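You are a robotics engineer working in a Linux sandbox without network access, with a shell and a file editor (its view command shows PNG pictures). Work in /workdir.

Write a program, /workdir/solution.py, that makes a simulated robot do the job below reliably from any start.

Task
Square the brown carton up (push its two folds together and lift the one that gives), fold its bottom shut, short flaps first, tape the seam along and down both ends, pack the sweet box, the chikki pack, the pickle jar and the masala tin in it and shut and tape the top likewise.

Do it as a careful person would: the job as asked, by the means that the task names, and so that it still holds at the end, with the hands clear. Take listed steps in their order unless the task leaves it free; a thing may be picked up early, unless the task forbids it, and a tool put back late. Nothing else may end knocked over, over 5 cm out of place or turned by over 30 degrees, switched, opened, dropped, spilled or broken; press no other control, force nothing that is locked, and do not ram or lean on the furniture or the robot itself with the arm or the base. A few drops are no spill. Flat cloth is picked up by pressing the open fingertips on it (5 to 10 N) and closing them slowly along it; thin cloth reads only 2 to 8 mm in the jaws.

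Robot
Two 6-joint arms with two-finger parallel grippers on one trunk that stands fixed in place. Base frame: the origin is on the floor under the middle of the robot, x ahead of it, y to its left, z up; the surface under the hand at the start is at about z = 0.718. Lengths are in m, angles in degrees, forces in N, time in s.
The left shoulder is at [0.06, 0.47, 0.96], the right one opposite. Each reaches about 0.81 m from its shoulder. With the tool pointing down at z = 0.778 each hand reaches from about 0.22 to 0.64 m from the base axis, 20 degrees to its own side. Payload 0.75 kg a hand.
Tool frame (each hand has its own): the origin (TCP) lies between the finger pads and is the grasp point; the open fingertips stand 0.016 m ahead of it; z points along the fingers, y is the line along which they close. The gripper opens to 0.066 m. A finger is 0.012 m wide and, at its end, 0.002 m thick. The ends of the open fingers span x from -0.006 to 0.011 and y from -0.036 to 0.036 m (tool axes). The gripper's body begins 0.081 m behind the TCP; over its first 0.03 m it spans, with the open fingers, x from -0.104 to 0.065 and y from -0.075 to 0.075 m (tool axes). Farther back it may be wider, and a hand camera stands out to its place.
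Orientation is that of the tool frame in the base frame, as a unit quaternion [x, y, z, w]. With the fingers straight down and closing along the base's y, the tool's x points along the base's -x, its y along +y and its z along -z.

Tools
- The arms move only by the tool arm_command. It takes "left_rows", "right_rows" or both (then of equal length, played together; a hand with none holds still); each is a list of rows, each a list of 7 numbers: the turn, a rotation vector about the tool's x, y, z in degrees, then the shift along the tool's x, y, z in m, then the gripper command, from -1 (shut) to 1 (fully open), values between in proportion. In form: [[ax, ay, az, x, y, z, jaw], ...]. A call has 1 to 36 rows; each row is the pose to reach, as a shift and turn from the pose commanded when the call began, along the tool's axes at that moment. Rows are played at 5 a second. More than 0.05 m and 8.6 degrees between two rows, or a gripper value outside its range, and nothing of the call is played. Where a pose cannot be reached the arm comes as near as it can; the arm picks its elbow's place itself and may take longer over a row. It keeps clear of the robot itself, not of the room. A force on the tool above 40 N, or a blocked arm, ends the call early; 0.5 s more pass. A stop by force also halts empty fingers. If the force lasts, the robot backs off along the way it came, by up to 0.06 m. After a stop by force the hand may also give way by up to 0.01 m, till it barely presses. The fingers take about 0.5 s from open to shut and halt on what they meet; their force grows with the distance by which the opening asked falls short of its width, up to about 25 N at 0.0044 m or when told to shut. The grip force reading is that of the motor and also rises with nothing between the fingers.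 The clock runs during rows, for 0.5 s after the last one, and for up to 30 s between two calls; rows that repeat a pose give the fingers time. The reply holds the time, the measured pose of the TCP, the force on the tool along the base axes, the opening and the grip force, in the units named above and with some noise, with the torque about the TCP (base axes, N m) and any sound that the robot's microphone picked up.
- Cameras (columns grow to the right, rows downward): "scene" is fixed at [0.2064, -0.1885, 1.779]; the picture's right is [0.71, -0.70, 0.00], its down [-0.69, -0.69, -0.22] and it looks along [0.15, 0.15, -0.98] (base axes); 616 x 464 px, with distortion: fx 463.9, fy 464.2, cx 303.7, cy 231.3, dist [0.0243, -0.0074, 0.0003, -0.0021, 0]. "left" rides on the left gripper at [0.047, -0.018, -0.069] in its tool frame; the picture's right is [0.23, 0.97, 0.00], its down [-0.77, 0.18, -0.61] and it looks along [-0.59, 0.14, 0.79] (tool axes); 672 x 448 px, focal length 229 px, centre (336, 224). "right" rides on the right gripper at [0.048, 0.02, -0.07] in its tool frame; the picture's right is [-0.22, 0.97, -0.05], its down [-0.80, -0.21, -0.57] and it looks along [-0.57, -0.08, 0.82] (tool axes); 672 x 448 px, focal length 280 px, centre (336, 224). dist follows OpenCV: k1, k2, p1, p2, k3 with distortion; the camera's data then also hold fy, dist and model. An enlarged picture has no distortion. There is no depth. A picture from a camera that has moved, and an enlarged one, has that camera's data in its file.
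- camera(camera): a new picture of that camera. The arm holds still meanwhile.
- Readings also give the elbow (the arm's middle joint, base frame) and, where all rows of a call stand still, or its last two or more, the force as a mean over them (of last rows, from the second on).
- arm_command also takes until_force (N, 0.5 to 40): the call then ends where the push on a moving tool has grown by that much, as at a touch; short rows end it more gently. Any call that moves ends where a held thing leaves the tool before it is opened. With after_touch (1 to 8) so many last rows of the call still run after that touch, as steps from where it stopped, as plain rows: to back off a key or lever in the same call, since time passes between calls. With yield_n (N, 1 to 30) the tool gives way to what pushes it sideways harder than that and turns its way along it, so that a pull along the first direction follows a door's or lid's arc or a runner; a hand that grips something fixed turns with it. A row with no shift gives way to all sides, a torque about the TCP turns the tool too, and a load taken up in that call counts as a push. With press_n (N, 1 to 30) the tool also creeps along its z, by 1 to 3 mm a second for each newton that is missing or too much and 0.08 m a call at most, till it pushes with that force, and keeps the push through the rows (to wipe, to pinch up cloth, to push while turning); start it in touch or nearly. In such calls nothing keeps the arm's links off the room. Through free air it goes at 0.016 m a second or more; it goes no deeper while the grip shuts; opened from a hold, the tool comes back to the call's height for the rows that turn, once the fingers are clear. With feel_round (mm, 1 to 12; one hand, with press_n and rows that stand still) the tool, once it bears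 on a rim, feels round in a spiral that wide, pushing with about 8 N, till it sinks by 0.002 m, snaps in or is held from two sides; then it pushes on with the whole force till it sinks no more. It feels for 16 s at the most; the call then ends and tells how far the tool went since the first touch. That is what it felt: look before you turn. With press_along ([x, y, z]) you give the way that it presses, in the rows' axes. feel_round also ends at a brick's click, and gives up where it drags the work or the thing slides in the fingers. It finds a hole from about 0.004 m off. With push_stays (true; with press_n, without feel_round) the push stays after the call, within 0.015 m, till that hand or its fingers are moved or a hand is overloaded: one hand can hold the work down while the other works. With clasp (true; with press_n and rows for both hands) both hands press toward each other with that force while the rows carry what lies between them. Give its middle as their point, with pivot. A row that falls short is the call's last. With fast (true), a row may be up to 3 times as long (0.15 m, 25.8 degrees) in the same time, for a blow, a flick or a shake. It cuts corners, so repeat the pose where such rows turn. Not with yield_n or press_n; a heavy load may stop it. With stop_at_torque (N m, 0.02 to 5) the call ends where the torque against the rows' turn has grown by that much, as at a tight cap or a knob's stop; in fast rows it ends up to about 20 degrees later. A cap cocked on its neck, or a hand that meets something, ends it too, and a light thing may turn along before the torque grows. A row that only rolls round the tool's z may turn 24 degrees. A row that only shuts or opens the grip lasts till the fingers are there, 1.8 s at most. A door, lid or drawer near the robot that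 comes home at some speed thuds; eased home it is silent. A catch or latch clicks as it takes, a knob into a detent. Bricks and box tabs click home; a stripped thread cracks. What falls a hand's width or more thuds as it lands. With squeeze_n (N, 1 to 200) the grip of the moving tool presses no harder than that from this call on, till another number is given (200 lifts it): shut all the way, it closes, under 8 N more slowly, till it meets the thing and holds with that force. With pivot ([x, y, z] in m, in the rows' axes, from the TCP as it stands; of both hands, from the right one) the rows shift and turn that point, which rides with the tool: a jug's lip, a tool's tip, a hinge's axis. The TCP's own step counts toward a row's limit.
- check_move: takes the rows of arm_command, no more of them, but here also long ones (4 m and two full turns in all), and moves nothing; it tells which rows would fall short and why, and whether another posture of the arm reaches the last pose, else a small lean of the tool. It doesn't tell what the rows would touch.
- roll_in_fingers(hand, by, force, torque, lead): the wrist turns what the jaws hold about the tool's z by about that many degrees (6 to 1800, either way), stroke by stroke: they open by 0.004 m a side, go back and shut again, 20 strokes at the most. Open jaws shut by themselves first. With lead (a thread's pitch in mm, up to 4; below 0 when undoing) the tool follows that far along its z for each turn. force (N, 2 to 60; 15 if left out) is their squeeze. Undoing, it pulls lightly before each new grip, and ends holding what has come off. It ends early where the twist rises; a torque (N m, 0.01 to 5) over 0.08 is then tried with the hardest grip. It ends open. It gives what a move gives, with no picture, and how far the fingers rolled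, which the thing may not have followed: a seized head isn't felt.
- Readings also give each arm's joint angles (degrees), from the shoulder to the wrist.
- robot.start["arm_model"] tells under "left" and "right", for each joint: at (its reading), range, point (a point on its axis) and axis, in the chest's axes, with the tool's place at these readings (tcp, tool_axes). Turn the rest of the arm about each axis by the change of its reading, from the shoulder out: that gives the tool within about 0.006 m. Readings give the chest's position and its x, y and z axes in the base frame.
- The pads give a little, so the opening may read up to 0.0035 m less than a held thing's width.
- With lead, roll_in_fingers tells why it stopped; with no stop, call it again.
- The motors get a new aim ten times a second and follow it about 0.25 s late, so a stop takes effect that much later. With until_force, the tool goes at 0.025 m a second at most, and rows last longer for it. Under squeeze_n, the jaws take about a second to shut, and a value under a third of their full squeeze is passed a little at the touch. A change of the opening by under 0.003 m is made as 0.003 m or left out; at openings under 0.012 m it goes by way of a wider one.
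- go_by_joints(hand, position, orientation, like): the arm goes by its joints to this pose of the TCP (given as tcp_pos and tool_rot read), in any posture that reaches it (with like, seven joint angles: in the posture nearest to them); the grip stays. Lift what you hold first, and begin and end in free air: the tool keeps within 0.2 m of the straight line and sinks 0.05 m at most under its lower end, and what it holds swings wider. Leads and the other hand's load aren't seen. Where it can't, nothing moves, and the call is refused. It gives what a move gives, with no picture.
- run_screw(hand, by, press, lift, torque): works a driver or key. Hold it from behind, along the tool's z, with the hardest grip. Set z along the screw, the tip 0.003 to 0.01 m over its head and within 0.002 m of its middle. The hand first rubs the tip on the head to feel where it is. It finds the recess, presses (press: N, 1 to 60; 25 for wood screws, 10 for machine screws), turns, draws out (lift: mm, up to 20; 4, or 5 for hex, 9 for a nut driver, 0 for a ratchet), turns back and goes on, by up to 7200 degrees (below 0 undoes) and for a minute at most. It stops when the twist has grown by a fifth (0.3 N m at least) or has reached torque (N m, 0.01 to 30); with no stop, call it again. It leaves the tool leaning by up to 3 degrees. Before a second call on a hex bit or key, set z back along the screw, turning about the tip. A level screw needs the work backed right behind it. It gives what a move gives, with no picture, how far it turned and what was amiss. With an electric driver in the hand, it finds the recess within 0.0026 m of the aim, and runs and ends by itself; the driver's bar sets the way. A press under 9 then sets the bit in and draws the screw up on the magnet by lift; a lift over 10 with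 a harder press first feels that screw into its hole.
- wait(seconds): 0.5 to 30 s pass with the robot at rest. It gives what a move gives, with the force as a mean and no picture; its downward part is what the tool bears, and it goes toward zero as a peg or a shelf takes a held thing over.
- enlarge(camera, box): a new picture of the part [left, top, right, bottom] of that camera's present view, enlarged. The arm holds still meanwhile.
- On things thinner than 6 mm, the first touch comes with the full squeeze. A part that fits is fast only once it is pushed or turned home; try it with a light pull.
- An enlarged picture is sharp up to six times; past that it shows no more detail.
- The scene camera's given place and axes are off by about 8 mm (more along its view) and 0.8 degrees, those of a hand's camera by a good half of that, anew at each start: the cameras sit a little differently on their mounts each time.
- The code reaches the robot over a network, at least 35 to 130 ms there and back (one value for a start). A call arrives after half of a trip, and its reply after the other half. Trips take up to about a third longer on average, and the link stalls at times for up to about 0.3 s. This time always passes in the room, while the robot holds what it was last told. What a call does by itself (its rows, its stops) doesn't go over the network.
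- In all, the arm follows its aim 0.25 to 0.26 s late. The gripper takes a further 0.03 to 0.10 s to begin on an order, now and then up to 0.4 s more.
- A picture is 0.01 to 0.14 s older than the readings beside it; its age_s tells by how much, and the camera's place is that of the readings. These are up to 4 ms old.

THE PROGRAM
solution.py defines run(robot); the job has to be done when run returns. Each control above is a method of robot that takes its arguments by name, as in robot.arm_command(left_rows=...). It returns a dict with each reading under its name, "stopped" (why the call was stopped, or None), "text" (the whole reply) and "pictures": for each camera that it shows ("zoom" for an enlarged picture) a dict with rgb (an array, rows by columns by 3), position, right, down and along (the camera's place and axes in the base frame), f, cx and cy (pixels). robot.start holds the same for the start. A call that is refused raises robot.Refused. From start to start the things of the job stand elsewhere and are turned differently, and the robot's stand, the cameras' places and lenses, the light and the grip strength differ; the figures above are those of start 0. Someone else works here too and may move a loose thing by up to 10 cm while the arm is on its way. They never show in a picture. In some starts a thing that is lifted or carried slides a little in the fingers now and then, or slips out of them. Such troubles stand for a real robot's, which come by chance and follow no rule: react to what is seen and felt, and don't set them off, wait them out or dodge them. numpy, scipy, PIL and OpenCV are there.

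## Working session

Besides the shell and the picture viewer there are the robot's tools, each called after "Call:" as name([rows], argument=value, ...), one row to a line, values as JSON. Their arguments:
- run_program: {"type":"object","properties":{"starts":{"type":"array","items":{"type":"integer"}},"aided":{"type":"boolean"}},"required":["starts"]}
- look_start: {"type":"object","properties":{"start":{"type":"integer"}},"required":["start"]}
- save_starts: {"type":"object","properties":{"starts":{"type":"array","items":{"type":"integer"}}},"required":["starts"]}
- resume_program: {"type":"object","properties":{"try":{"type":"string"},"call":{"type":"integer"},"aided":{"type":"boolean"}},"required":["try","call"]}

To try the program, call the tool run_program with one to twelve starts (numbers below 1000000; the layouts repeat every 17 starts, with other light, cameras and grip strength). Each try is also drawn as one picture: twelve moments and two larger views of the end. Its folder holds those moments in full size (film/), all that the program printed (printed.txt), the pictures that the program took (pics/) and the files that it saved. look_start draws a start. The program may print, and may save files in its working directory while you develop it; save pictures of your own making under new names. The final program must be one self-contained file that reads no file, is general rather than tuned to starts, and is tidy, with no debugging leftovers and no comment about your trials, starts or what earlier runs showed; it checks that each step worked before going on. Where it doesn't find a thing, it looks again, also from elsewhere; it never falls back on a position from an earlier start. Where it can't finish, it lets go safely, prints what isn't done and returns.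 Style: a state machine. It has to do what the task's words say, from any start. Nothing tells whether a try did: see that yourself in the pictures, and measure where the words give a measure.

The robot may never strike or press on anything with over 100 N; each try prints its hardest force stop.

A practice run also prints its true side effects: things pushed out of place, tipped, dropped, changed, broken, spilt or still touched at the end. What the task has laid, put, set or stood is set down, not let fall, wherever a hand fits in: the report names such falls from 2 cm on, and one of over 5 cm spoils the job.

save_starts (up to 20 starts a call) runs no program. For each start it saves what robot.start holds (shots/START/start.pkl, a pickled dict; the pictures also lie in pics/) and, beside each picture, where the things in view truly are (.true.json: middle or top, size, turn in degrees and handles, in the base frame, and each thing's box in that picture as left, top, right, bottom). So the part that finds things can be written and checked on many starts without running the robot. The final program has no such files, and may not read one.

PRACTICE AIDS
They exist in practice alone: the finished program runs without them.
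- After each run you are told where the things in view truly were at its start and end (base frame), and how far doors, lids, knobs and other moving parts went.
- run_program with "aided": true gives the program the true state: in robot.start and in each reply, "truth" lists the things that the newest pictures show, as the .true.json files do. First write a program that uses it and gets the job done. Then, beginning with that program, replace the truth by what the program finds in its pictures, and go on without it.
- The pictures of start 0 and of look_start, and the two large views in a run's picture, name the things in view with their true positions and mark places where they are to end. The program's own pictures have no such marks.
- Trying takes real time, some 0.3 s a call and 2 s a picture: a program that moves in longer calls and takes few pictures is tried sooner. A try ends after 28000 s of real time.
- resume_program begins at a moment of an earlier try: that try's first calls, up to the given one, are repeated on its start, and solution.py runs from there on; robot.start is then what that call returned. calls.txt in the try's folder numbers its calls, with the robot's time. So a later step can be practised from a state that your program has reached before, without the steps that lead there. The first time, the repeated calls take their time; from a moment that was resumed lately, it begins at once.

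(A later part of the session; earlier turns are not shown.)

```bash
cd /workdir && cat src/kin.py src/arms.py src/dev.py src/devcal.py
```

```text
import math

import cv2
import numpy as np
from scipy import ndimage, optimize
from scipy.spatial.transform import Rotation

HANDS = ('left', 'right')
SIDE = {'left': 1.0, 'right': -1.0}
EX, EY, EZ = np.eye(3)


# ---------------------------------------------------------------- geometry

def vec(*a):
    return np.array(a, float)


def unit(v):
    v = np.asarray(v, float)
    return v / np.linalg.norm(v)


def sind(a):
    return math.sin(math.radians(a))


def cosd(a):
    return math.cos(math.radians(a))


def wrap(a):
    return (a + 180.0) % 360.0 - 180.0


def heading(v):
    return math.degrees(math.atan2(v[1], v[0]))


def rot(axis, deg):
    return cv2.Rodrigues(unit(axis) * math.radians(deg))[0]


def rotvec(R):
    return Rotation.from_matrix(R).as_rotvec(degrees=True)


def pose(p=(0, 0, 0), R=None):
    T = np.eye(4)
    T[:3, 3] = p
    if R is not None:
        T[:3, :3] = R
    return T


def inv(T):
    return pose(-T[:3, :3].T @ T[:3, 3], T[:3, :3].T)


def apply(T, pts):
    return np.asarray(pts, float) @ T[:3, :3].T + T[:3, 3]


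def shifted(T, d):
    return pose(T[:3, 3] + d, T[:3, :3])


def turned(T, point, axis, deg):
    R = rot(axis, deg)
    return pose(point + R @ (T[:3, 3] - point), R @ T[:3, :3])


def axes(z, y):
    """Tool axes with the fingers along z, closing as nearly along y as can be."""
    z = unit(z)
    y = unit(y - z * np.dot(y, z))
    return np.column_stack([np.cross(y, z), y, z])


def placed(R, own, at):
    """The pose with axes R that brings its own point `own` to `at`."""
    return pose(np.asarray(at, float) - R @ np.asarray(own, float), R)


def gap(A, B):
    """Distance and angle between two poses."""
    return np.linalg.norm(A[:3, 3] - B[:3, 3]), np.linalg.norm(rotvec(A[:3, :3].T @ B[:3, :3]))


def blend(A, B, t):
    r = np.radians(rotvec(A[:3, :3].T @ B[:3, :3])) * t
    return pose(A[:3, 3] * (1 - t) + B[:3, 3] * t, A[:3, :3] @ cv2.Rodrigues(r)[0])


# ---------------------------------------------------------------- kinematics

UPPER_ARM, FOREARM, HAND_LEN, ELBOW_SKEW = 0.30594, 0.3, 0.2, 11.31
JOINT_LO = vec(-175, -104, 2, -175, -105, -175)
JOINT_HI = vec(175, 70, 178, 175, 126, 175)


def shoulder(hand):
    return vec(0.06, 0.47 * SIDE[hand], 0.96)


def forward(hand, q):
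    """Tool pose, elbow and wrist for six joint angles."""
    s = SIDE[hand]
    R = rot(EZ, -s * q[0])
    elbow = shoulder(hand) + R @ rot(EY, q[1] + ELBOW_SKEW) @ EZ * UPPER_ARM
    R = R @ rot(EY, q[1] + q[2])
    wrist = elbow + R @ EZ * FOREARM
    R = R @ rot(EZ, -s * q[3]) @ rot(EY, q[4]) @ rot(EZ, -s * q[5])
    return pose(wrist + R @ EZ * HAND_LEN, R), elbow, wrist


def postures(hand, T):
    """The two elbow-up joint solutions for a tool pose (none if it is out of reach)."""
    s = SIDE[hand]
    w = T[:3, 3] - T[:3, 2] * HAND_LEN - shoulder(hand)
    d = np.linalg.norm(w)
    if not 0.05 < d < UPPER_ARM + FOREARM - 1e-4:
        return []
    lift = math.degrees(math.acos((UPPER_ARM ** 2 + d * d - FOREARM ** 2) / (2 * UPPER_ARM * d)))
    bend = 180 - math.degrees(math.acos((UPPER_ARM ** 2 + FOREARM ** 2 - d * d) / (2 * UPPER_ARM * FOREARM)))
    upper = math.degrees(math.atan2(math.hypot(w[0], w[1]), w[2])) - lift
    M = (rot(EZ, heading(w)) @ rot(EY, upper + bend)).T @ T[:3, :3]
    b = math.degrees(math.acos(max(-1.0, min(1.0, M[2, 2]))))
    a, c = heading(M[:2, 2]), heading((-M[2, 0], M[2, 1]))
    arm = [-s * heading(w), upper - ELBOW_SKEW, bend + ELBOW_SKEW]
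    return [vec(*arm, wrap(-s * a), b, wrap(-s * c)), vec(*arm, wrap(180 - s * a), -b, wrap(180 - s * c))]


def slack(q):
    """Degrees to the nearest joint limit."""
    return min((q - JOINT_LO).min(), (JOINT_HI - q).min())


# ---------------------------------------------------------------- the arms

class Trouble(Exception):
    """A step did not go as planned."""


TIP = vec(0.004, 0.0, 0.016)
OPEN = 0.066
STIFFNESS = vec(150, 115, 300, 25, 70, 10)
PLATFORM = (pose((-0.1, 0, 0.81)), vec(0.28, 0.61, 0.025))


def twist(p):
    return pose(p[:3], cv2.Rodrigues(np.radians(p[3:6]))[0])


def hand_balls(width):
    """Balls (x, y, z, radius) that fill the gripper, in the tool's axes."""
    balls = [(0.054, 0, -0.082, 0.017), (0.03, 0, -0.09, 0.012), (-0.03, 0, -0.1, 0.016), (-0.055, 0, -0.125, 0.018),
             (-0.075, 0, -0.122, 0.026), (-0.097, 0, -0.113, 0.026), (0, 0, -0.125, 0.034), (0, 0, -0.16, 0.034)]
    balls += [(0, y, -0.092, 0.024) for y in (-0.058, -0.03, 0, 0.03, 0.058)]
    finger = [(0.004, 0.001, 0.012, 0.004), (0.004, 0.004, 0.001, 0.008), (0.003, 0.008, -0.013, 0.011),
              (0.01, 0.012, -0.03, 0.011), (-0.007, 0.012, -0.03, 0.011), (0.016, 0.016, -0.053, 0.015), (-0.015, 0.016, -0.055, 0.015)]
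    return np.array(balls + [(x, s * (y + width / 2), z, r) for x, y, z, r in finger for s in (1, -1)])


def box_gap(balls, box):
    """The least distance from balls to a box, given as its pose and half sizes."""
    d = np.abs((balls[:, :3] - box[0][:3, 3]) @ box[0][:3, :3]) - box[1]
    return (np.linalg.norm(np.maximum(d, 0), axis=1) + np.minimum(d.max(1), 0) - balls[:, 3]).min()


def ball_gap(a, b):
    return (np.linalg.norm(a[:, None, :3] - b[:, :3], axis=2) - a[:, None, 3] - b[:, 3]).min()


class Arm:
    """One arm: its readings, how it truly stands, and how it answers a command."""

    def __init__(self, hand):
        self.hand = hand
        self.calibrate(np.zeros(18))
        self.mount = None
        self.jaw = 1.0
        self.way = np.zeros(6)
        self.trim = np.zeros(6)
        self.weight = (0.0, np.zeros(3))
        self.push = (np.zeros(3), TIP)
        self.held = np.zeros((0, 4))
        self.sure = False

    def calibrate(self, p):
        at = pose(shoulder(self.hand))
        self.base, self.zero, self.flange = at @ twist(p[:6]) @ inv(at), p[6:12], twist(p[12:18])

    def read(self, reply):
        h = self.hand
        self.q = np.delete(np.asarray(reply[h + '_joint angles'], float), 2)
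        self.reading = pose(reply[h + '_tcp_pos'], Rotation.from_quat(reply[h + '_tool_rot']).as_matrix())
        self.force = np.asarray(reply.get(h + '_mean force', reply[h + '_wrist_force']), float)
        self.width = reply[h + '_grip_width']

    def tool_at(self, q):
        return self.base @ forward(self.hand, q + self.zero)[0] @ self.flange

    @property
    def tool(self):
        """Where the tool truly is."""
        rest = inv(forward(self.hand, self.q)[0]) @ self.reading
        return self.base @ forward(self.hand, self.q + self.zero)[0] @ rest @ self.flange

    @property
    def aim(self):
        """Where the tool is meant to be."""
        return self.tool_at(self.goal)

    def solutions(self, T):
        found = postures(self.hand, inv(self.base) @ T @ inv(self.flange))
        return [q - self.zero for q in found if slack(q - self.zero) > 1.5 and q[2] > 20]

    def follow(self, poses, q):
        """The joint path through poses from q on, or None where the arm can't keep to it."""
        path = []
        for T in poses:
            found = self.solutions(T)
            if not found:
                return None
            near = min(found, key=lambda s: np.abs(s - q).sum())
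            if np.abs(near - q).max() > 45:
                return None
            path.append(q := near)
        return path

    def balls(self, q, width=None):
        T, elbow, wrist = forward(self.hand, q + self.zero)
        own = np.vstack([hand_balls(self.width if width is None else width), self.held])
        links = [(*(elbow + (wrist - elbow) * t), r) for t, r in ((0, 0.055), (0.2, 0.04), (0.4, 0.03), (0.6, 0.035), (0.8, 0.042), (1, 0.042))]
        balls = np.vstack([np.c_[apply(T, own[:, :3]), own[:, 3]], links])
        balls[:, :3] = apply(self.base, balls[:, :3])
        return balls

    def order(self, q):
        """The pose to command so that the soft, rubbing joints come to q, bearing the load and the push."""
        self.way = np.clip(self.way + (q - self.goal) / 0.15, -1, 1)
        self.trim *= math.exp(-np.abs(q - self.goal).max() / 25)
        self.goal = q
        T, elbow, wrist = forward(self.hand, q)
        top, side = shoulder(self.hand), SIDE[self.hand]
        out = rot(EZ, -side * q[0]) @ EX
        fore = unit(wrist - elbow)
        pitch = np.cross(EZ, out)
        lever = out @ (elbow - top + 0.65 * (wrist - elbow) + 0.06 * T[:3, 2])
        sag = vec(0, 3.7 * lever, 1.0 * out @ (wrist - elbow), 0, 0.2 * out @ T[:3, 2], 0)
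        rub = vec(0.14, 0.29 + 2.1 * abs(lever), 0.33, 0.15, 0.25, 0.1)
        joints = zip((-side * EZ, pitch, pitch, -side * fore, rot(fore, -side * q[3]) @ pitch, -side * T[:3, 2]),
                     (top, top, elbow, wrist, wrist, wrist))
        efforts = [(self.weight[0] * EZ, apply(T, self.weight[1])), (self.push[0], apply(T, self.push[1]))]
        torque = np.array([sum(axis @ np.cross(at - point, force) for force, at in efforts) for axis, point in joints])
        return forward(self.hand, q - sag + rub * self.way + self.trim + np.degrees(torque / STIFFNESS))[0]


class Body:
    """Both arms, moved in true base coordinates."""

    def __init__(self, robot):
        self.robot = robot
        self.arms = {h: Arm(h) for h in HANDS}
        self.table = 0.735
        self.things = {}
        self.take(robot.start)
        for arm in self.arms.values():
            self.guess_command(arm)

    def __getitem__(self, hand):
        return self.arms[hand]

    def take(self, reply):
        self.reply = reply
        for arm in self.arms.values():
            arm.read(reply)

    @staticmethod
    def guess_command(arm):
        arm.goal, arm.way, arm.trim, arm.sure = arm.q, np.zeros(6), np.zeros(6), False
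        arm.push = (np.zeros(3), TIP)
        arm.command = arm.order(arm.q)

    def rest(self, seconds=0.5):
        self.take(self.robot.wait(seconds=seconds))

    def play(self, paths, **options):
        """Send joint paths of equal length, one row for each posture unless the step is too long."""
        orders = {h: [self[h].command] + [self[h].order(q) for q in path] for h, path in paths.items()}
        rows = {h: [] for h in paths}
        for i in range(len(next(iter(paths.values())))):
            gaps = [gap(o[i], o[i + 1]) for o in orders.values()]
            n = max(1, *(math.ceil(max(d / 0.048, a / 8.3)) for d, a in gaps))
            for h, o in orders.items():
                rows[h] += [blend(o[i], o[i + 1], (k + 1) / n) for k in range(n)]
        count = len(next(iter(rows.values())))
        size = math.ceil(count / math.ceil(count / 36))
        for first in range(0, count, size):
            args = {}
            for h in rows:
                steps = [inv(self[h].command) @ T for T in rows[h][first:first + size]]
                args[h + '_rows'] = [[*map(float, rotvec(D[:3, :3])), *map(float, D[:3, 3]), float(self[h].jaw)] for D in steps]
            self.take(self.robot.arm_command(**args, **options))
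            for h in rows:
                self[h].command = rows[h][first:first + size][-1]
            if self.reply['stopped']:
                for h in rows:
                    self.guess_command(self[h])
                    self[h].command = self[h].reading
                raise Trouble('a move was stopped: ' + str(self.reply['stopped']))

    def move(self, left=None, right=None, speed=0.08, spin=30.0, settle=0.0, **options):
        """Straight moves through the given poses, both hands in step."""
        ways = {h: [p] if isinstance(p, np.ndarray) else list(p) for h, p in zip(HANDS, (left, right)) if p is not None}
        legs = max(map(len, ways.values()))
        ways = {h: [self[h].aim] + w + w[-1:] * (legs - len(w)) for h, w in ways.items()}
        poses = {h: [] for h in ways}
        for i in range(legs):
            n = max(1, *(math.ceil(5 * max(d / speed, a / spin) - 0.2) for d, a in (gap(w[i], w[i + 1]) for w in ways.values())))
            for h, w in ways.items():
                poses[h] += [blend(w[i], w[i + 1], (k + 1) / n) for k in range(n)]
        paths = {h: self[h].follow(p, self[h].goal) for h, p in poses.items()}
        for h, path in paths.items():
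            if path is None:
                raise Trouble(f'the {h} hand cannot reach along its path')
        self.play(paths, **options)
        if settle:
            self.settle(*ways, within=settle)

    def settle(self, *hands, within=0.0015):
        """In free air, trim the command until the hands are where they are meant to be."""
        for _ in range(3):
            off = [h for h in hands if gap(self[h].tool, self[h].aim)[0] > within]
            if not off:
                break
            for h in off:
                arm = self[h]
                path = arm.follow([arm.tool], arm.q)
                miss = arm.goal - (path[0] if path and abs(arm.q[4]) > 10 else arm.q)
                arm.way = np.where(np.abs(miss) > 0.12, np.sign(miss), arm.way)
                arm.trim = np.clip(arm.trim + 0.8 * miss * (np.abs(miss) > 0.12), -2, 2)
            self.play({h: [self[h].goal] * 2 for h in off})

    def grip(self, hand, opening, squeeze=200):
        arm = self[hand]
        arm.jaw = 2 * opening / OPEN - 1
        self.play({hand: [arm.goal] * (3 if squeeze == 200 else 7)}, squeeze_n=squeeze)
        return arm.width

    def press(self, hand, force, at=TIP, rows=3):
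        """Lean on what the tool's point `at` touches with about this force, until told otherwise."""
        arm = self[hand]
        arm.push = (np.asarray(force, float), np.asarray(at, float))
        self.play({hand: [arm.goal] * rows})

    def room(self, hand, q, width=None, skip=()):
        """The least distance between the arm in posture q and everything else."""
        balls = self[hand].balls(q, width)
        other = self[HANDS[hand == 'left']]
        gaps = [box_gap(balls, box) for name, box in self.things.items() if name not in skip]
        gaps.append(box_gap(balls, PLATFORM) - 0.005)
        if 'table' not in skip:
            gaps.append((balls[:, 2] - balls[:, 3]).min() - self.table)
        if 'arm' not in skip:
            gaps.append(ball_gap(balls, other.balls(other.goal)) - 0.01)
        return min(gaps)

    def route(self, hand, goal, margin=0.03):
        """Postures between which the arm can swing freely, from where it is to the goal."""
        start = self[hand].goal
        ends = [(q, min(self.room(hand, q), margin) - 0.003) for q in (start, goal)]

        def free(a, b):
            n = math.ceil(np.abs((b - a) * (1, 1, 1, 0.4, 0.5, 0.4)).max() / 2.5)
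            for k in sorted(range(1, n + 1), key=lambda k: -(k & -k)):
                q = a + (b - a) * k / n
                if self.room(hand, q) < min(margin, *(room + 0.0008 * np.abs(q - end).max() for end, room in ends)):
                    return False
            return True

        if free(start, goal):
            return [start, goal]
        rng = np.random.default_rng(0)
        reached = ([[start]], [[goal]])
        for attempt in range(900):
            side = attempt % 2
            way = reached[side][rng.integers(len(reached[side])) if attempt > 60 else 0]
            toward = (goal, start)[side] - way[-1]
            q = way[-1] + toward * rng.uniform(0, 0.7) + rng.normal(0, 1, 6) * vec(10, 8, 10, 15, 15, 15) * min(0.3 + attempt / 80, 2.5)
            q[1] -= rng.uniform(0, 25)
            q = np.clip(q, np.maximum(JOINT_LO + 5, vec(-60, -45, 25, -175, -175, -175)), np.minimum(JOINT_HI - 5, vec(95, 65, 150, 175, 175, 175)))
            if not free(way[-1], q):
                continue
            reached[side].append(way + [q])
            for rest in sorted(reached[1 - side], key=lambda w: np.abs(w[-1] - q).sum())[:3]:
                if free(q, rest[-1]):
                    whole = (way + [q] + rest[::-1])[::1 - 2 * side]
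                    short = [0]
                    while short[-1] < len(whole) - 1:
                        i = short[-1]
                        short.append(next(j for j in range(len(whole) - 1, i, -1) if j == i + 1 or free(whole[i], whole[j])))
                    return [whole[i] for i in short]
        raise Trouble(f'no free way for the {hand} arm')

    def posture_for(self, hand, poses):
        """The joint path through these poses that suits the arm best, or None."""
        arm = self[hand]
        fine = [poses[0]]
        for A, B in zip(poses, poses[1:]):
            d, a = gap(A, B)
            n = max(1, math.ceil(max(d / 0.02, a / 8)))
            fine += [blend(A, B, (k + 1) / n) for k in range(n)]
        paths = [p for p in (arm.follow(fine, q) for q in arm.solutions(poses[0])) if p]
        return min(paths, key=lambda p: np.abs(p[0] - arm.goal).sum() + 2 * abs(p[0][3]), default=None)

    def travel(self, hand, target, then=()):
        """Go round everything to a pose, in a posture from which the poses in `then` can follow; or to a posture."""
        arm = self[hand]
        if target.ndim == 2:
            path = self.posture_for(hand, [target, *then])
            if path is None:
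                raise Trouble(f'the {hand} hand cannot reach its work')
            target = path[0]
        if not arm.sure and self.room(hand, arm.goal) > 0.02:
            T = arm.order(arm.goal)
            self.take(self.robot.go_by_joints(hand=hand, position=T[:3, 3].tolist(), like=np.insert(arm.goal, 2, 0).tolist(),
                                              orientation=Rotation.from_matrix(T[:3, :3]).as_quat().tolist()))
            arm.command, arm.sure = T, True
        stops = self.route(hand, target)
        pace = 0.6 if len(arm.held) else 1.0
        path = []
        for a, b in zip(stops, stops[1:]):
            probes = [forward(hand, a + (b - a) * k / 6)[0] for k in range(7)]
            worst = max(max(d / 0.044, t / 7.8) for d, t in map(gap, probes, probes[1:]))
            n = max(1, math.ceil(max(6 * worst, np.abs(b - a).max() / 10) / pace))
            path += [a + (b - a) * k / n for k in [0.4, *range(1, n), n - 0.3, n]]
        self.play({hand: path + path[-1:]})
        if np.abs(arm.q - arm.goal).max() > 12 or gap(arm.tool, arm.aim)[0] > 0.025:
            self.guess_command(arm)
            raise Trouble(f'the {hand} arm did not arrive')


import pickle, traceback, time
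np.set_printoptions(precision=4, suppress=True, linewidth=200)
_LOG = []
_CALLS = []


def log(*a):
    _LOG.append(f'[{len(_CALLS)+CALL0}] ' + ' '.join(str(x) for x in a))


class Spy:
    def __init__(self, robot):
        self._r = robot
        self.start = robot.start
        self.Refused = robot.Refused
        self.truth = {t['name']: t for t in robot.start.get('truth', [])}

    def __getattr__(self, name):
        f = getattr(self._r, name)

        def g(**kw):
            try:
                r = f(**kw)
            except self.Refused as e:
                _CALLS.append((name, kw, {'refused': str(e)}))
                log('REFUSED', name, e)
                raise
            rec = {k: v for k, v in r.items() if k != 'pictures'}
            rec['pictures'] = {c: {k: v for k, v in p.items() if k != 'rgb'} for c, p in r.get('pictures', {}).items()}
            _CALLS.append((name, kw, rec))
            self.fresh = set()
            for line in r['text'].split('\n'):
                if name in ('arm_command', 'wait', 'go_by_joints') and not line.startswith(('time_s', 'left_', 'right_', 'chest', 'left joints allow', 'right joints allow', 'pictures')):
                    log('TEXT', line)
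            for t in r.get('truth', []):
                self.truth[t['name']] = t
                self.fresh.add(t['name'])
            return r
        return g

    def angles(self):
        return ' '.join(''.join(w[0] for w in n.split()[2:]).upper() + f"={t['now']:.0f}" + ('' if n in self.fresh else '?')
                        for n, t in sorted(self.truth.items()) if 'now' in t)

    def thing(self, n):
        t = self.truth.get(n)
        return None if t is None else f"{n}{'' if n in self.fresh else '?'} c={t['centre']} yaw={t['yaw']} tilt={t['tilt']} z={t['foot_top_z']}"


def rep(A, h, tag=''):
    T, C = A.tool(h), A.cmd[h]
    log(tag, h[0].upper(), 'p', T[:3, 3].round(3), 'err', ((T[:3, 3] - C[:3, 3]) * 1000).round(1), rotvec(T[:3, :3] @ C[:3, :3].T).round(1),
        'F', A.force(h), 'w', A.width(h), A.last[h + '_grasp_force'])


_MARKS = {}


def mark(name, state):
    _MARKS[name] = (len(_CALLS) + CALL0, pickle.dumps(state))
    log('MARK', name)


def run(robot):
    spy = Spy(robot)
    try:
        main(spy)
    except Exception:
        log(traceback.format_exc())
        print(traceback.format_exc()[-150:])
    finally:
        open('log.txt', 'w').write('\n'.join(_LOG) + '\n')
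        pickle.dump(_CALLS, open('calls.pkl', 'wb'))
        pickle.dump(_MARKS, open('marks.pkl', 'wb'))


def box_at(robot, X, half):
    p = SCENE; d = np.asarray(X) - p['position']; z = d @ p['along']
    u = p['cx'] + p['f'] * (d @ p['right']) / z; v = p['cy'] + p['f'] * (d @ p['down']) / z; h = half * p['f'] / z; w = h * 616 / 464
    u = min(max(u, w), 616 - w); v = min(max(v, h), 464 - h)
    return [int(u - w), int(v - h), int(u + w), int(v + h)]


SCENE = None


def snap(robot, X, half=0.2):
    global SCENE
    if SCENE is None:
        SCENE = robot.start.get('pictures', {}).get('scene') or robot.camera(camera='scene')['pictures']['scene']
    return robot.enlarge(camera='scene', box=box_at(robot, X, half))


def rp(B, h, tag=''):
    a = B[h]; T, C = a.tool, a.aim
    log(tag, h[0].upper(), 'tip', (apply(T, TIP) - EZ * B.table).round(3), 'err', ((T[:3, 3] - C[:3, 3]) * 1000).round(1),
        rotvec(T[:3, :3] @ C[:3, :3].T).round(1), 'F', a.force.round(0), 'w', a.width, 'q', a.q.round(0).astype(int))


def truth_boxes(robot, B, extra=None):
    for n, t in {**(extra or {}), **robot.truth}.items():
        if 'foot_top_z' in t and n != 'brown carton':
            B.things[n] = (pose(t['centre'], rot(EZ, t['yaw'])), np.array(t['size']) / 2)


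def dev_body(robot, cal):
    if STATE is not None:
        B, tr, ex = pickle.loads(STATE)
        B2 = Body.__new__(Body); B2.__dict__.update(B); B2.robot = robot
        for h in HANDS:
            a = Arm.__new__(Arm); a.__dict__.update(B2.arms[h]); B2.arms[h] = a
        robot.truth = {**tr, **robot.truth}; robot.fresh = set()
        return B2, ex
    B = Body(robot)
    for h in HANDS:
        B[h].calibrate(np.array(cal[h][0])); B[h].mount = np.array(cal[h][1])
    B.table = cal['carton'][3]
    truth_boxes(robot, B, cal['truth'])
    return B, None


def dmark(name, B, ex=None):
    B.rest()
    d = {k: v for k, v in B.__dict__.items() if k not in ('robot', 'reply')}
    d['arms'] = {h: a.__dict__ for h, a in B.arms.items()}
    mark(name, (d, B.robot.truth, ex))


def lean(d, el):
    return axes(d * cosd(el) - EZ * sind(el), np.cross(EZ, d))


def lw(robot):
    return max((robot.truth[n]['now'] for n in ('brown carton left wall', 'brown carton right wall') if n in robot.fresh), default=-1)


CO = vec(-0.001, 0, 0.016)

CAL={2: {'left': ([0.00576, 0.00045, -0.0035, -0.41207, 0.23287, 0.01533, -0.44901, -0.18857, -0.0095, 0.91034, 2.10587, -2.95268, 0.00015, -7e-05, 0.0005, -0.58465, 0.12831, 0.42373], [[0.279629, -0.717971, -0.637436, 0.060979], [0.957352, 0.258774, 0.1285, -0.018046], [0.072693, -0.646184, 0.759712, -0.075097], [0.0, 0.0, 0.0, 1.0]]), 'right': ([-0.00147, 0.00113, -0.00014, 0.08874, -0.08256, 0.01514, 0.43428, 0.07691, 0.27901, -1.99442, -0.73758, -0.71109, -0.00149, 0.0004, 0.0014, 0.32787, 0.07739, -0.2578], [[-0.355918, -0.784548, -0.507746, 0.055182], [0.934461, -0.304767, -0.184121, 0.011708], [-0.010292, -0.540001, 0.841601, -0.064472], [0.0, 0.0, 0.0, 1.0]]), 'carton': [0.4672, -0.0703, -84.4387, 0.7109], 'truth': {'brown carton': {'name':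 'brown carton', 'centre': [0.467, -0.07, 0.713], 'size': [0.22, 0.111, 0.004], 'yaw': -84.0, 'tilt': 0, 'foot_top_z': [0.711, 0.715]}, 'sweet box': {'name': 'sweet box', 'centre': [0.398, 0.142, 0.728], 'size': [0.113, 0.049, 0.034], 'yaw': 170.0, 'tilt': 0, 'foot_top_z': [0.711, 0.745]}, 'chikki pack': {'name': 'chikki pack', 'centre': [0.403, 0.253, 0.725], 'size': [0.084, 0.046, 0.027], 'yaw': 167.0, 'tilt': 0, 'foot_top_z': [0.711, 0.738]}, 'pickle jar': {'name': 'pickle jar', 'centre': [0.271, 0.347, 0.74], 'size': [0.055, 0.055, 0.058], 'yaw': 69.0, 'tilt': 0, 'foot_top_z': [0.711, 0.769]}, 'masala tin': {'name': 'masala tin', 'centre': [0.287, 0.13, 0.734], 'size': [0.051, 0.051, 0.045], 'yaw': -77.0, 'tilt': 0, 'foot_top_z': [0.711, 0.756]}, 'red tape gun': {'name': 'red tape gun', 'centre': [0.501, -0.437, 0.74], 'size': [0.307, 0.125, 0.058], 'yaw': 9.0, 'tilt': 0, 'foot_top_z': [0.711, 0.769], 'handles': [[0.411, -0.468, 0.74]]}, 'leaflet': {'name': 'leaflet', 'centre': [0.827, -0.089, 0.844], 'size': [0.42, 0.193, 0.265], 'yaw': -88.0, 'tilt': 0, 'foot_top_z': [0.711, 0.977]}}}, 13: {'left': ([-0.00501, 0.00244, -0.00392, -0.34676, 0.11549, 0.00091, -0.02596, -0.07533, -0.38272, 0.79739, -1.36602, 0.6612, 0.00042, -0.00076, -0.00049, -0.01912, 0.23536, -0.24567], [[0.241544, -0.747018, -0.619371, 0.046843], [0.970234, 0.174468, 0.16795, -0.009075], [-0.017401, -0.641502, 0.766924, -0.066338], [0.0, 0.0, 0.0, 1.0]]), 'right': ([0.00292, -0.00108, -0.00028, 0.08261, -0.59452, 0.00882, 0.22279, 0.61882, 0.07314, -0.45855, 0.62176, 1.63325, -0.00028, 0.0001, 0.00025, 0.64618, 0.114, 0.3803], [[-0.252572, -0.762896, -0.595145, 0.05058], [0.963925, -0.251789, -0.086319, 0.017057], [-0.083998, -0.595477, 0.798969, -0.068224], [0.0, 0.0, 0.0, 1.0]]), 'carton': [0.452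, -0.0088, -81.9237, 0.7253], 'truth': {'brown carton': {'name': 'brown carton', 'centre': [0.452, -0.009, 0.727], 'size': [0.22, 0.111, 0.004], 'yaw': -82.0, 'tilt': 0, 'foot_top_z': [0.725, 0.729]}, 'sweet box': {'name': 'sweet box', 'centre': [0.499, 0.338, 0.744], 'size': [0.113, 0.049, 0.037], 'yaw': 19.0, 'tilt': 0, 'foot_top_z': [0.725, 0.763]}, 'chikki pack': {'name': 'chikki pack', 'centre': [0.317, 0.323, 0.74], 'size': [0.086, 0.048, 0.029], 'yaw': 97.0, 'tilt': 0, 'foot_top_z': [0.725, 0.755]}, 'pickle jar': {'name': 'pickle jar', 'centre': [0.397, 0.206, 0.752], 'size': [0.051, 0.051, 0.054], 'yaw': -170.0, 'tilt': 0, 'foot_top_z': [0.725, 0.779]}, 'masala tin': {'name': 'masala tin', 'centre': [0.298, 0.195, 0.749], 'size': [0.055, 0.055, 0.048], 'yaw': -173.0, 'tilt': 0, 'foot_top_z': [0.725, 0.774]}, 'red tape gun': {'name': 'red tape gun', 'centre': [0.492, -0.376, 0.754], 'size': [0.307, 0.125, 0.058], 'yaw': 27.0, 'tilt': 0, 'foot_top_z': [0.725, 0.783], 'handles': [[0.417, -0.434, 0.754]]}, 'leaflet': {'name': 'leaflet', 'centre': [0.809, -0.034, 0.858], 'size': [0.42, 0.193, 0.265], 'yaw': -92.0, 'tilt': 0, 'foot_top_z': [0.725, 0.991]}}}, 16: {'left': ([0.00254, -0.00302, -0.0022, -0.05196, -0.19044, -0.02342, 0.90532, 0.3931, 0.01341, -2.94295, 0.43773, 3.17112, 0.00083, -0.00078, -0.00018, -0.36736, -0.00538, -0.4263], [[0.306772, -0.756884, -0.577077, 0.059116], [0.946064, 0.308855, 0.097835, -0.022898], [0.104183, -0.575964, 0.810809, -0.078552], [0.0, 0.0, 0.0, 1.0]]), 'right': ([-0.00631, -0.00131, -0.00185, 0.06352, 0.67684, 0.00123, 0.03761, -0.59796, -0.29886, 0.04374, -1.38401, 0.48402, -0.00108, 0.00049, 0.00074, 0.16725, 0.07363, 0.19404], [[-0.192911, -0.749104, -0.633742, 0.043726], [0.981171, -0.153494, -0.117234, 0.009307], [-0.009455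, -0.644425, 0.764609, -0.056707], [0.0, 0.0, 0.0, 1.0]]), 'carton': [0.3938, -0.0932, -82.1634, 0.7143], 'truth': {'brown carton': {'name': 'brown carton', 'centre': [0.394, -0.093, 0.716], 'size': [0.22, 0.111, 0.004], 'yaw': -82.0, 'tilt': 0, 'foot_top_z': [0.715, 0.718]}, 'sweet box': {'name': 'sweet box', 'centre': [0.416, 0.066, 0.732], 'size': [0.123, 0.053, 0.034], 'yaw': -168.0, 'tilt': 0, 'foot_top_z': [0.715, 0.748]}, 'chikki pack': {'name': 'chikki pack', 'centre': [0.444, 0.218, 0.728], 'size': [0.095, 0.053, 0.027], 'yaw': -6.0, 'tilt': 0, 'foot_top_z': [0.715, 0.741]}, 'pickle jar': {'name': 'pickle jar', 'centre': [0.286, 0.163, 0.744], 'size': [0.056, 0.056, 0.059], 'yaw': 24.0, 'tilt': 0, 'foot_top_z': [0.715, 0.774]}, 'masala tin': {'name': 'masala tin', 'centre': [0.553, 0.075, 0.737], 'size': [0.05, 0.05, 0.045], 'yaw': -136.0, 'tilt': 0, 'foot_top_z': [0.715, 0.76]}, 'leaflet': {'name': 'leaflet', 'centre': [0.84, -0.144, 0.847], 'size': [0.42, 0.193, 0.265], 'yaw': -83.0, 'tilt': 0, 'foot_top_z': [0.715, 0.98]}, 'red tape gun': {'name': 'red tape gun', 'centre': [0.585, -0.372, 0.744], 'size': [0.307, 0.125, 0.058], 'yaw': 10.0, 'tilt': 0, 'foot_top_z': [0.715, 0.773], 'handles': [[0.496, -0.405, 0.744]]}}}}
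```

Call:
resume_program(try="019_start2", call=86, aided=true)

```text
start 2: the program ran to its end; ended at 190 s after 14 calls; force stops 0; side effects: none; picture: runs/022_start2/film.png
truly, at the start (base frame, m): brown carton middle [0.467, -0.07, 0.713], turned -84.0 degrees; sweet box middle [0.398, 0.142, 0.728], turned 170.0 degrees; brown carton inside top [0.418, -0.075, 0.79], turned -84.0 degrees; chikki pack middle [0.403, 0.253, 0.725], turned 167.0 degrees; pickle jar middle [0.271, 0.347, 0.74], turned 69.0 degrees; masala tin middle [0.287, 0.13, 0.734], turned -77.0 degrees; brown carton front bottom flap middle [0.374, -0.079, 0.713], turned to 0.0 degrees (shut 90.0, open 0.0); brown carton left bottom flap middle [0.374, -0.044, 0.719], turned to 0.0 degrees (shut 90.0, open 0.0); brown carton back bottom flap middle [0.388, -0.229, 0.722], turned to 0.0 degrees (shut 90.0, open 0.0); brown carton left wall middle [0.464, -0.035, 0.719], turned to 2.0 degrees (shut 90.0, open 0.0); brown carton back wall middle [0.482, -0.22, 0.722], turned to 178.0 degrees (shut 90.0, open 0.0); brown carton left top flap middle [0.553, -0.027, 0.719], turned to 0.0 degrees (shut 90.0, open 0.0); brown carton front top flap middle [0.561, -0.061, 0.713], turned to 0.0 degrees (shut 90.0, open 0.0); brown carton back top flap middle [0.575, -0.21, 0.722], turned to 0.0 degrees (shut 90.0, open 0.0); red tape gun middle [0.501, -0.437, 0.74], turned 9.0 degrees
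truly, at the end (base frame, m): brown carton middle [0.332, -0.285, 0.843], turned -15.0 degrees; sweet box middle [0.442, 0.485, 0.728], turned 90.0 degrees; brown carton inside top [0.352, -0.211, 0.892], turned -15.0 degrees; chikki pack middle [0.55, 0.484, 0.725], turned 90.0 degrees; pickle jar middle [0.271, 0.347, 0.74], turned 69.0 degrees; masala tin middle [0.317, 0.482, 0.734], turned -47.0 degrees; brown carton back bottom flap middle [0.392, -0.143, 0.937], turned to 0.0 degrees (shut 90.0, open 0.0); brown carton right bottom flap middle [0.47, -0.244, 0.933], turned to -0.0 degrees (shut 90.0, open 0.0); brown carton left bottom flap middle [0.254, -0.184, 0.933], turned to 0.0 degrees (shut 90.0, open 0.0); brown carton back wall middle [0.392, -0.143, 0.843], turned to 97.9 degrees (shut 90.0, open 0.0); brown carton front bottom flap middle [0.332, -0.285, 0.937], turned to 0.1 degrees (shut 90.0, open 0.0); brown carton right wall middle [0.47, -0.244, 0.843], turned to 82.1 degrees (shut 90.0, open 0.0); brown carton left wall middle [0.254, -0.184, 0.843], turned to 82.1 degrees (shut 90.0, open 0.0); brown carton back top flap middle [0.392, -0.143, 0.749], turned to 0.1 degrees (shut 90.0, open 0.0); brown carton right top flap middle [0.47, -0.244, 0.753], turned to -0.0 degrees (shut 90.0, open 0.0); brown carton left top flap middle [0.254, -0.184, 0.753], turned to 0.0 degrees (shut 90.0, open 0.0)
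truly, parts that move: brown carton front bottom flap turns from 90 (shut) to 0 (open) degrees: 0 at the start, 0 to 0.2 on the way, 0.1 at the end; brown carton left bottom flap turns from 90 (shut) to 0 (open) degrees: 0 at the start, 0 to 0 on the way, 0 at the end; brown carton back bottom flap turns from 90 (shut) to 0 (open) degrees: 0 at the start, 0 to 0 on the way, 0 at the end; brown carton left wall turns from 90 (shut) to 0 (open) degrees: 2 at the start, 2 to 82.4 on the way, 82.1 at the end; brown carton back wall turns from 90 (shut) to 0 (open) degrees: 178 at the start, 97.6 to 178 on the way, 97.9 at the end; brown carton left top flap turns from 90 (shut) to 0 (open) degrees: 0 at the start, 0 to 0 on the way, 0 at the end; brown carton front top flap turns from 90 (shut) to 0 (open) degrees: 0 at the start, 0 to 0.1 on the way, 0.1 at the end; brown carton back top flap turns from 90 (shut) to 0 (open) degrees: 0 at the start, 0 to 0.1 on the way, 0.1 at the end
```

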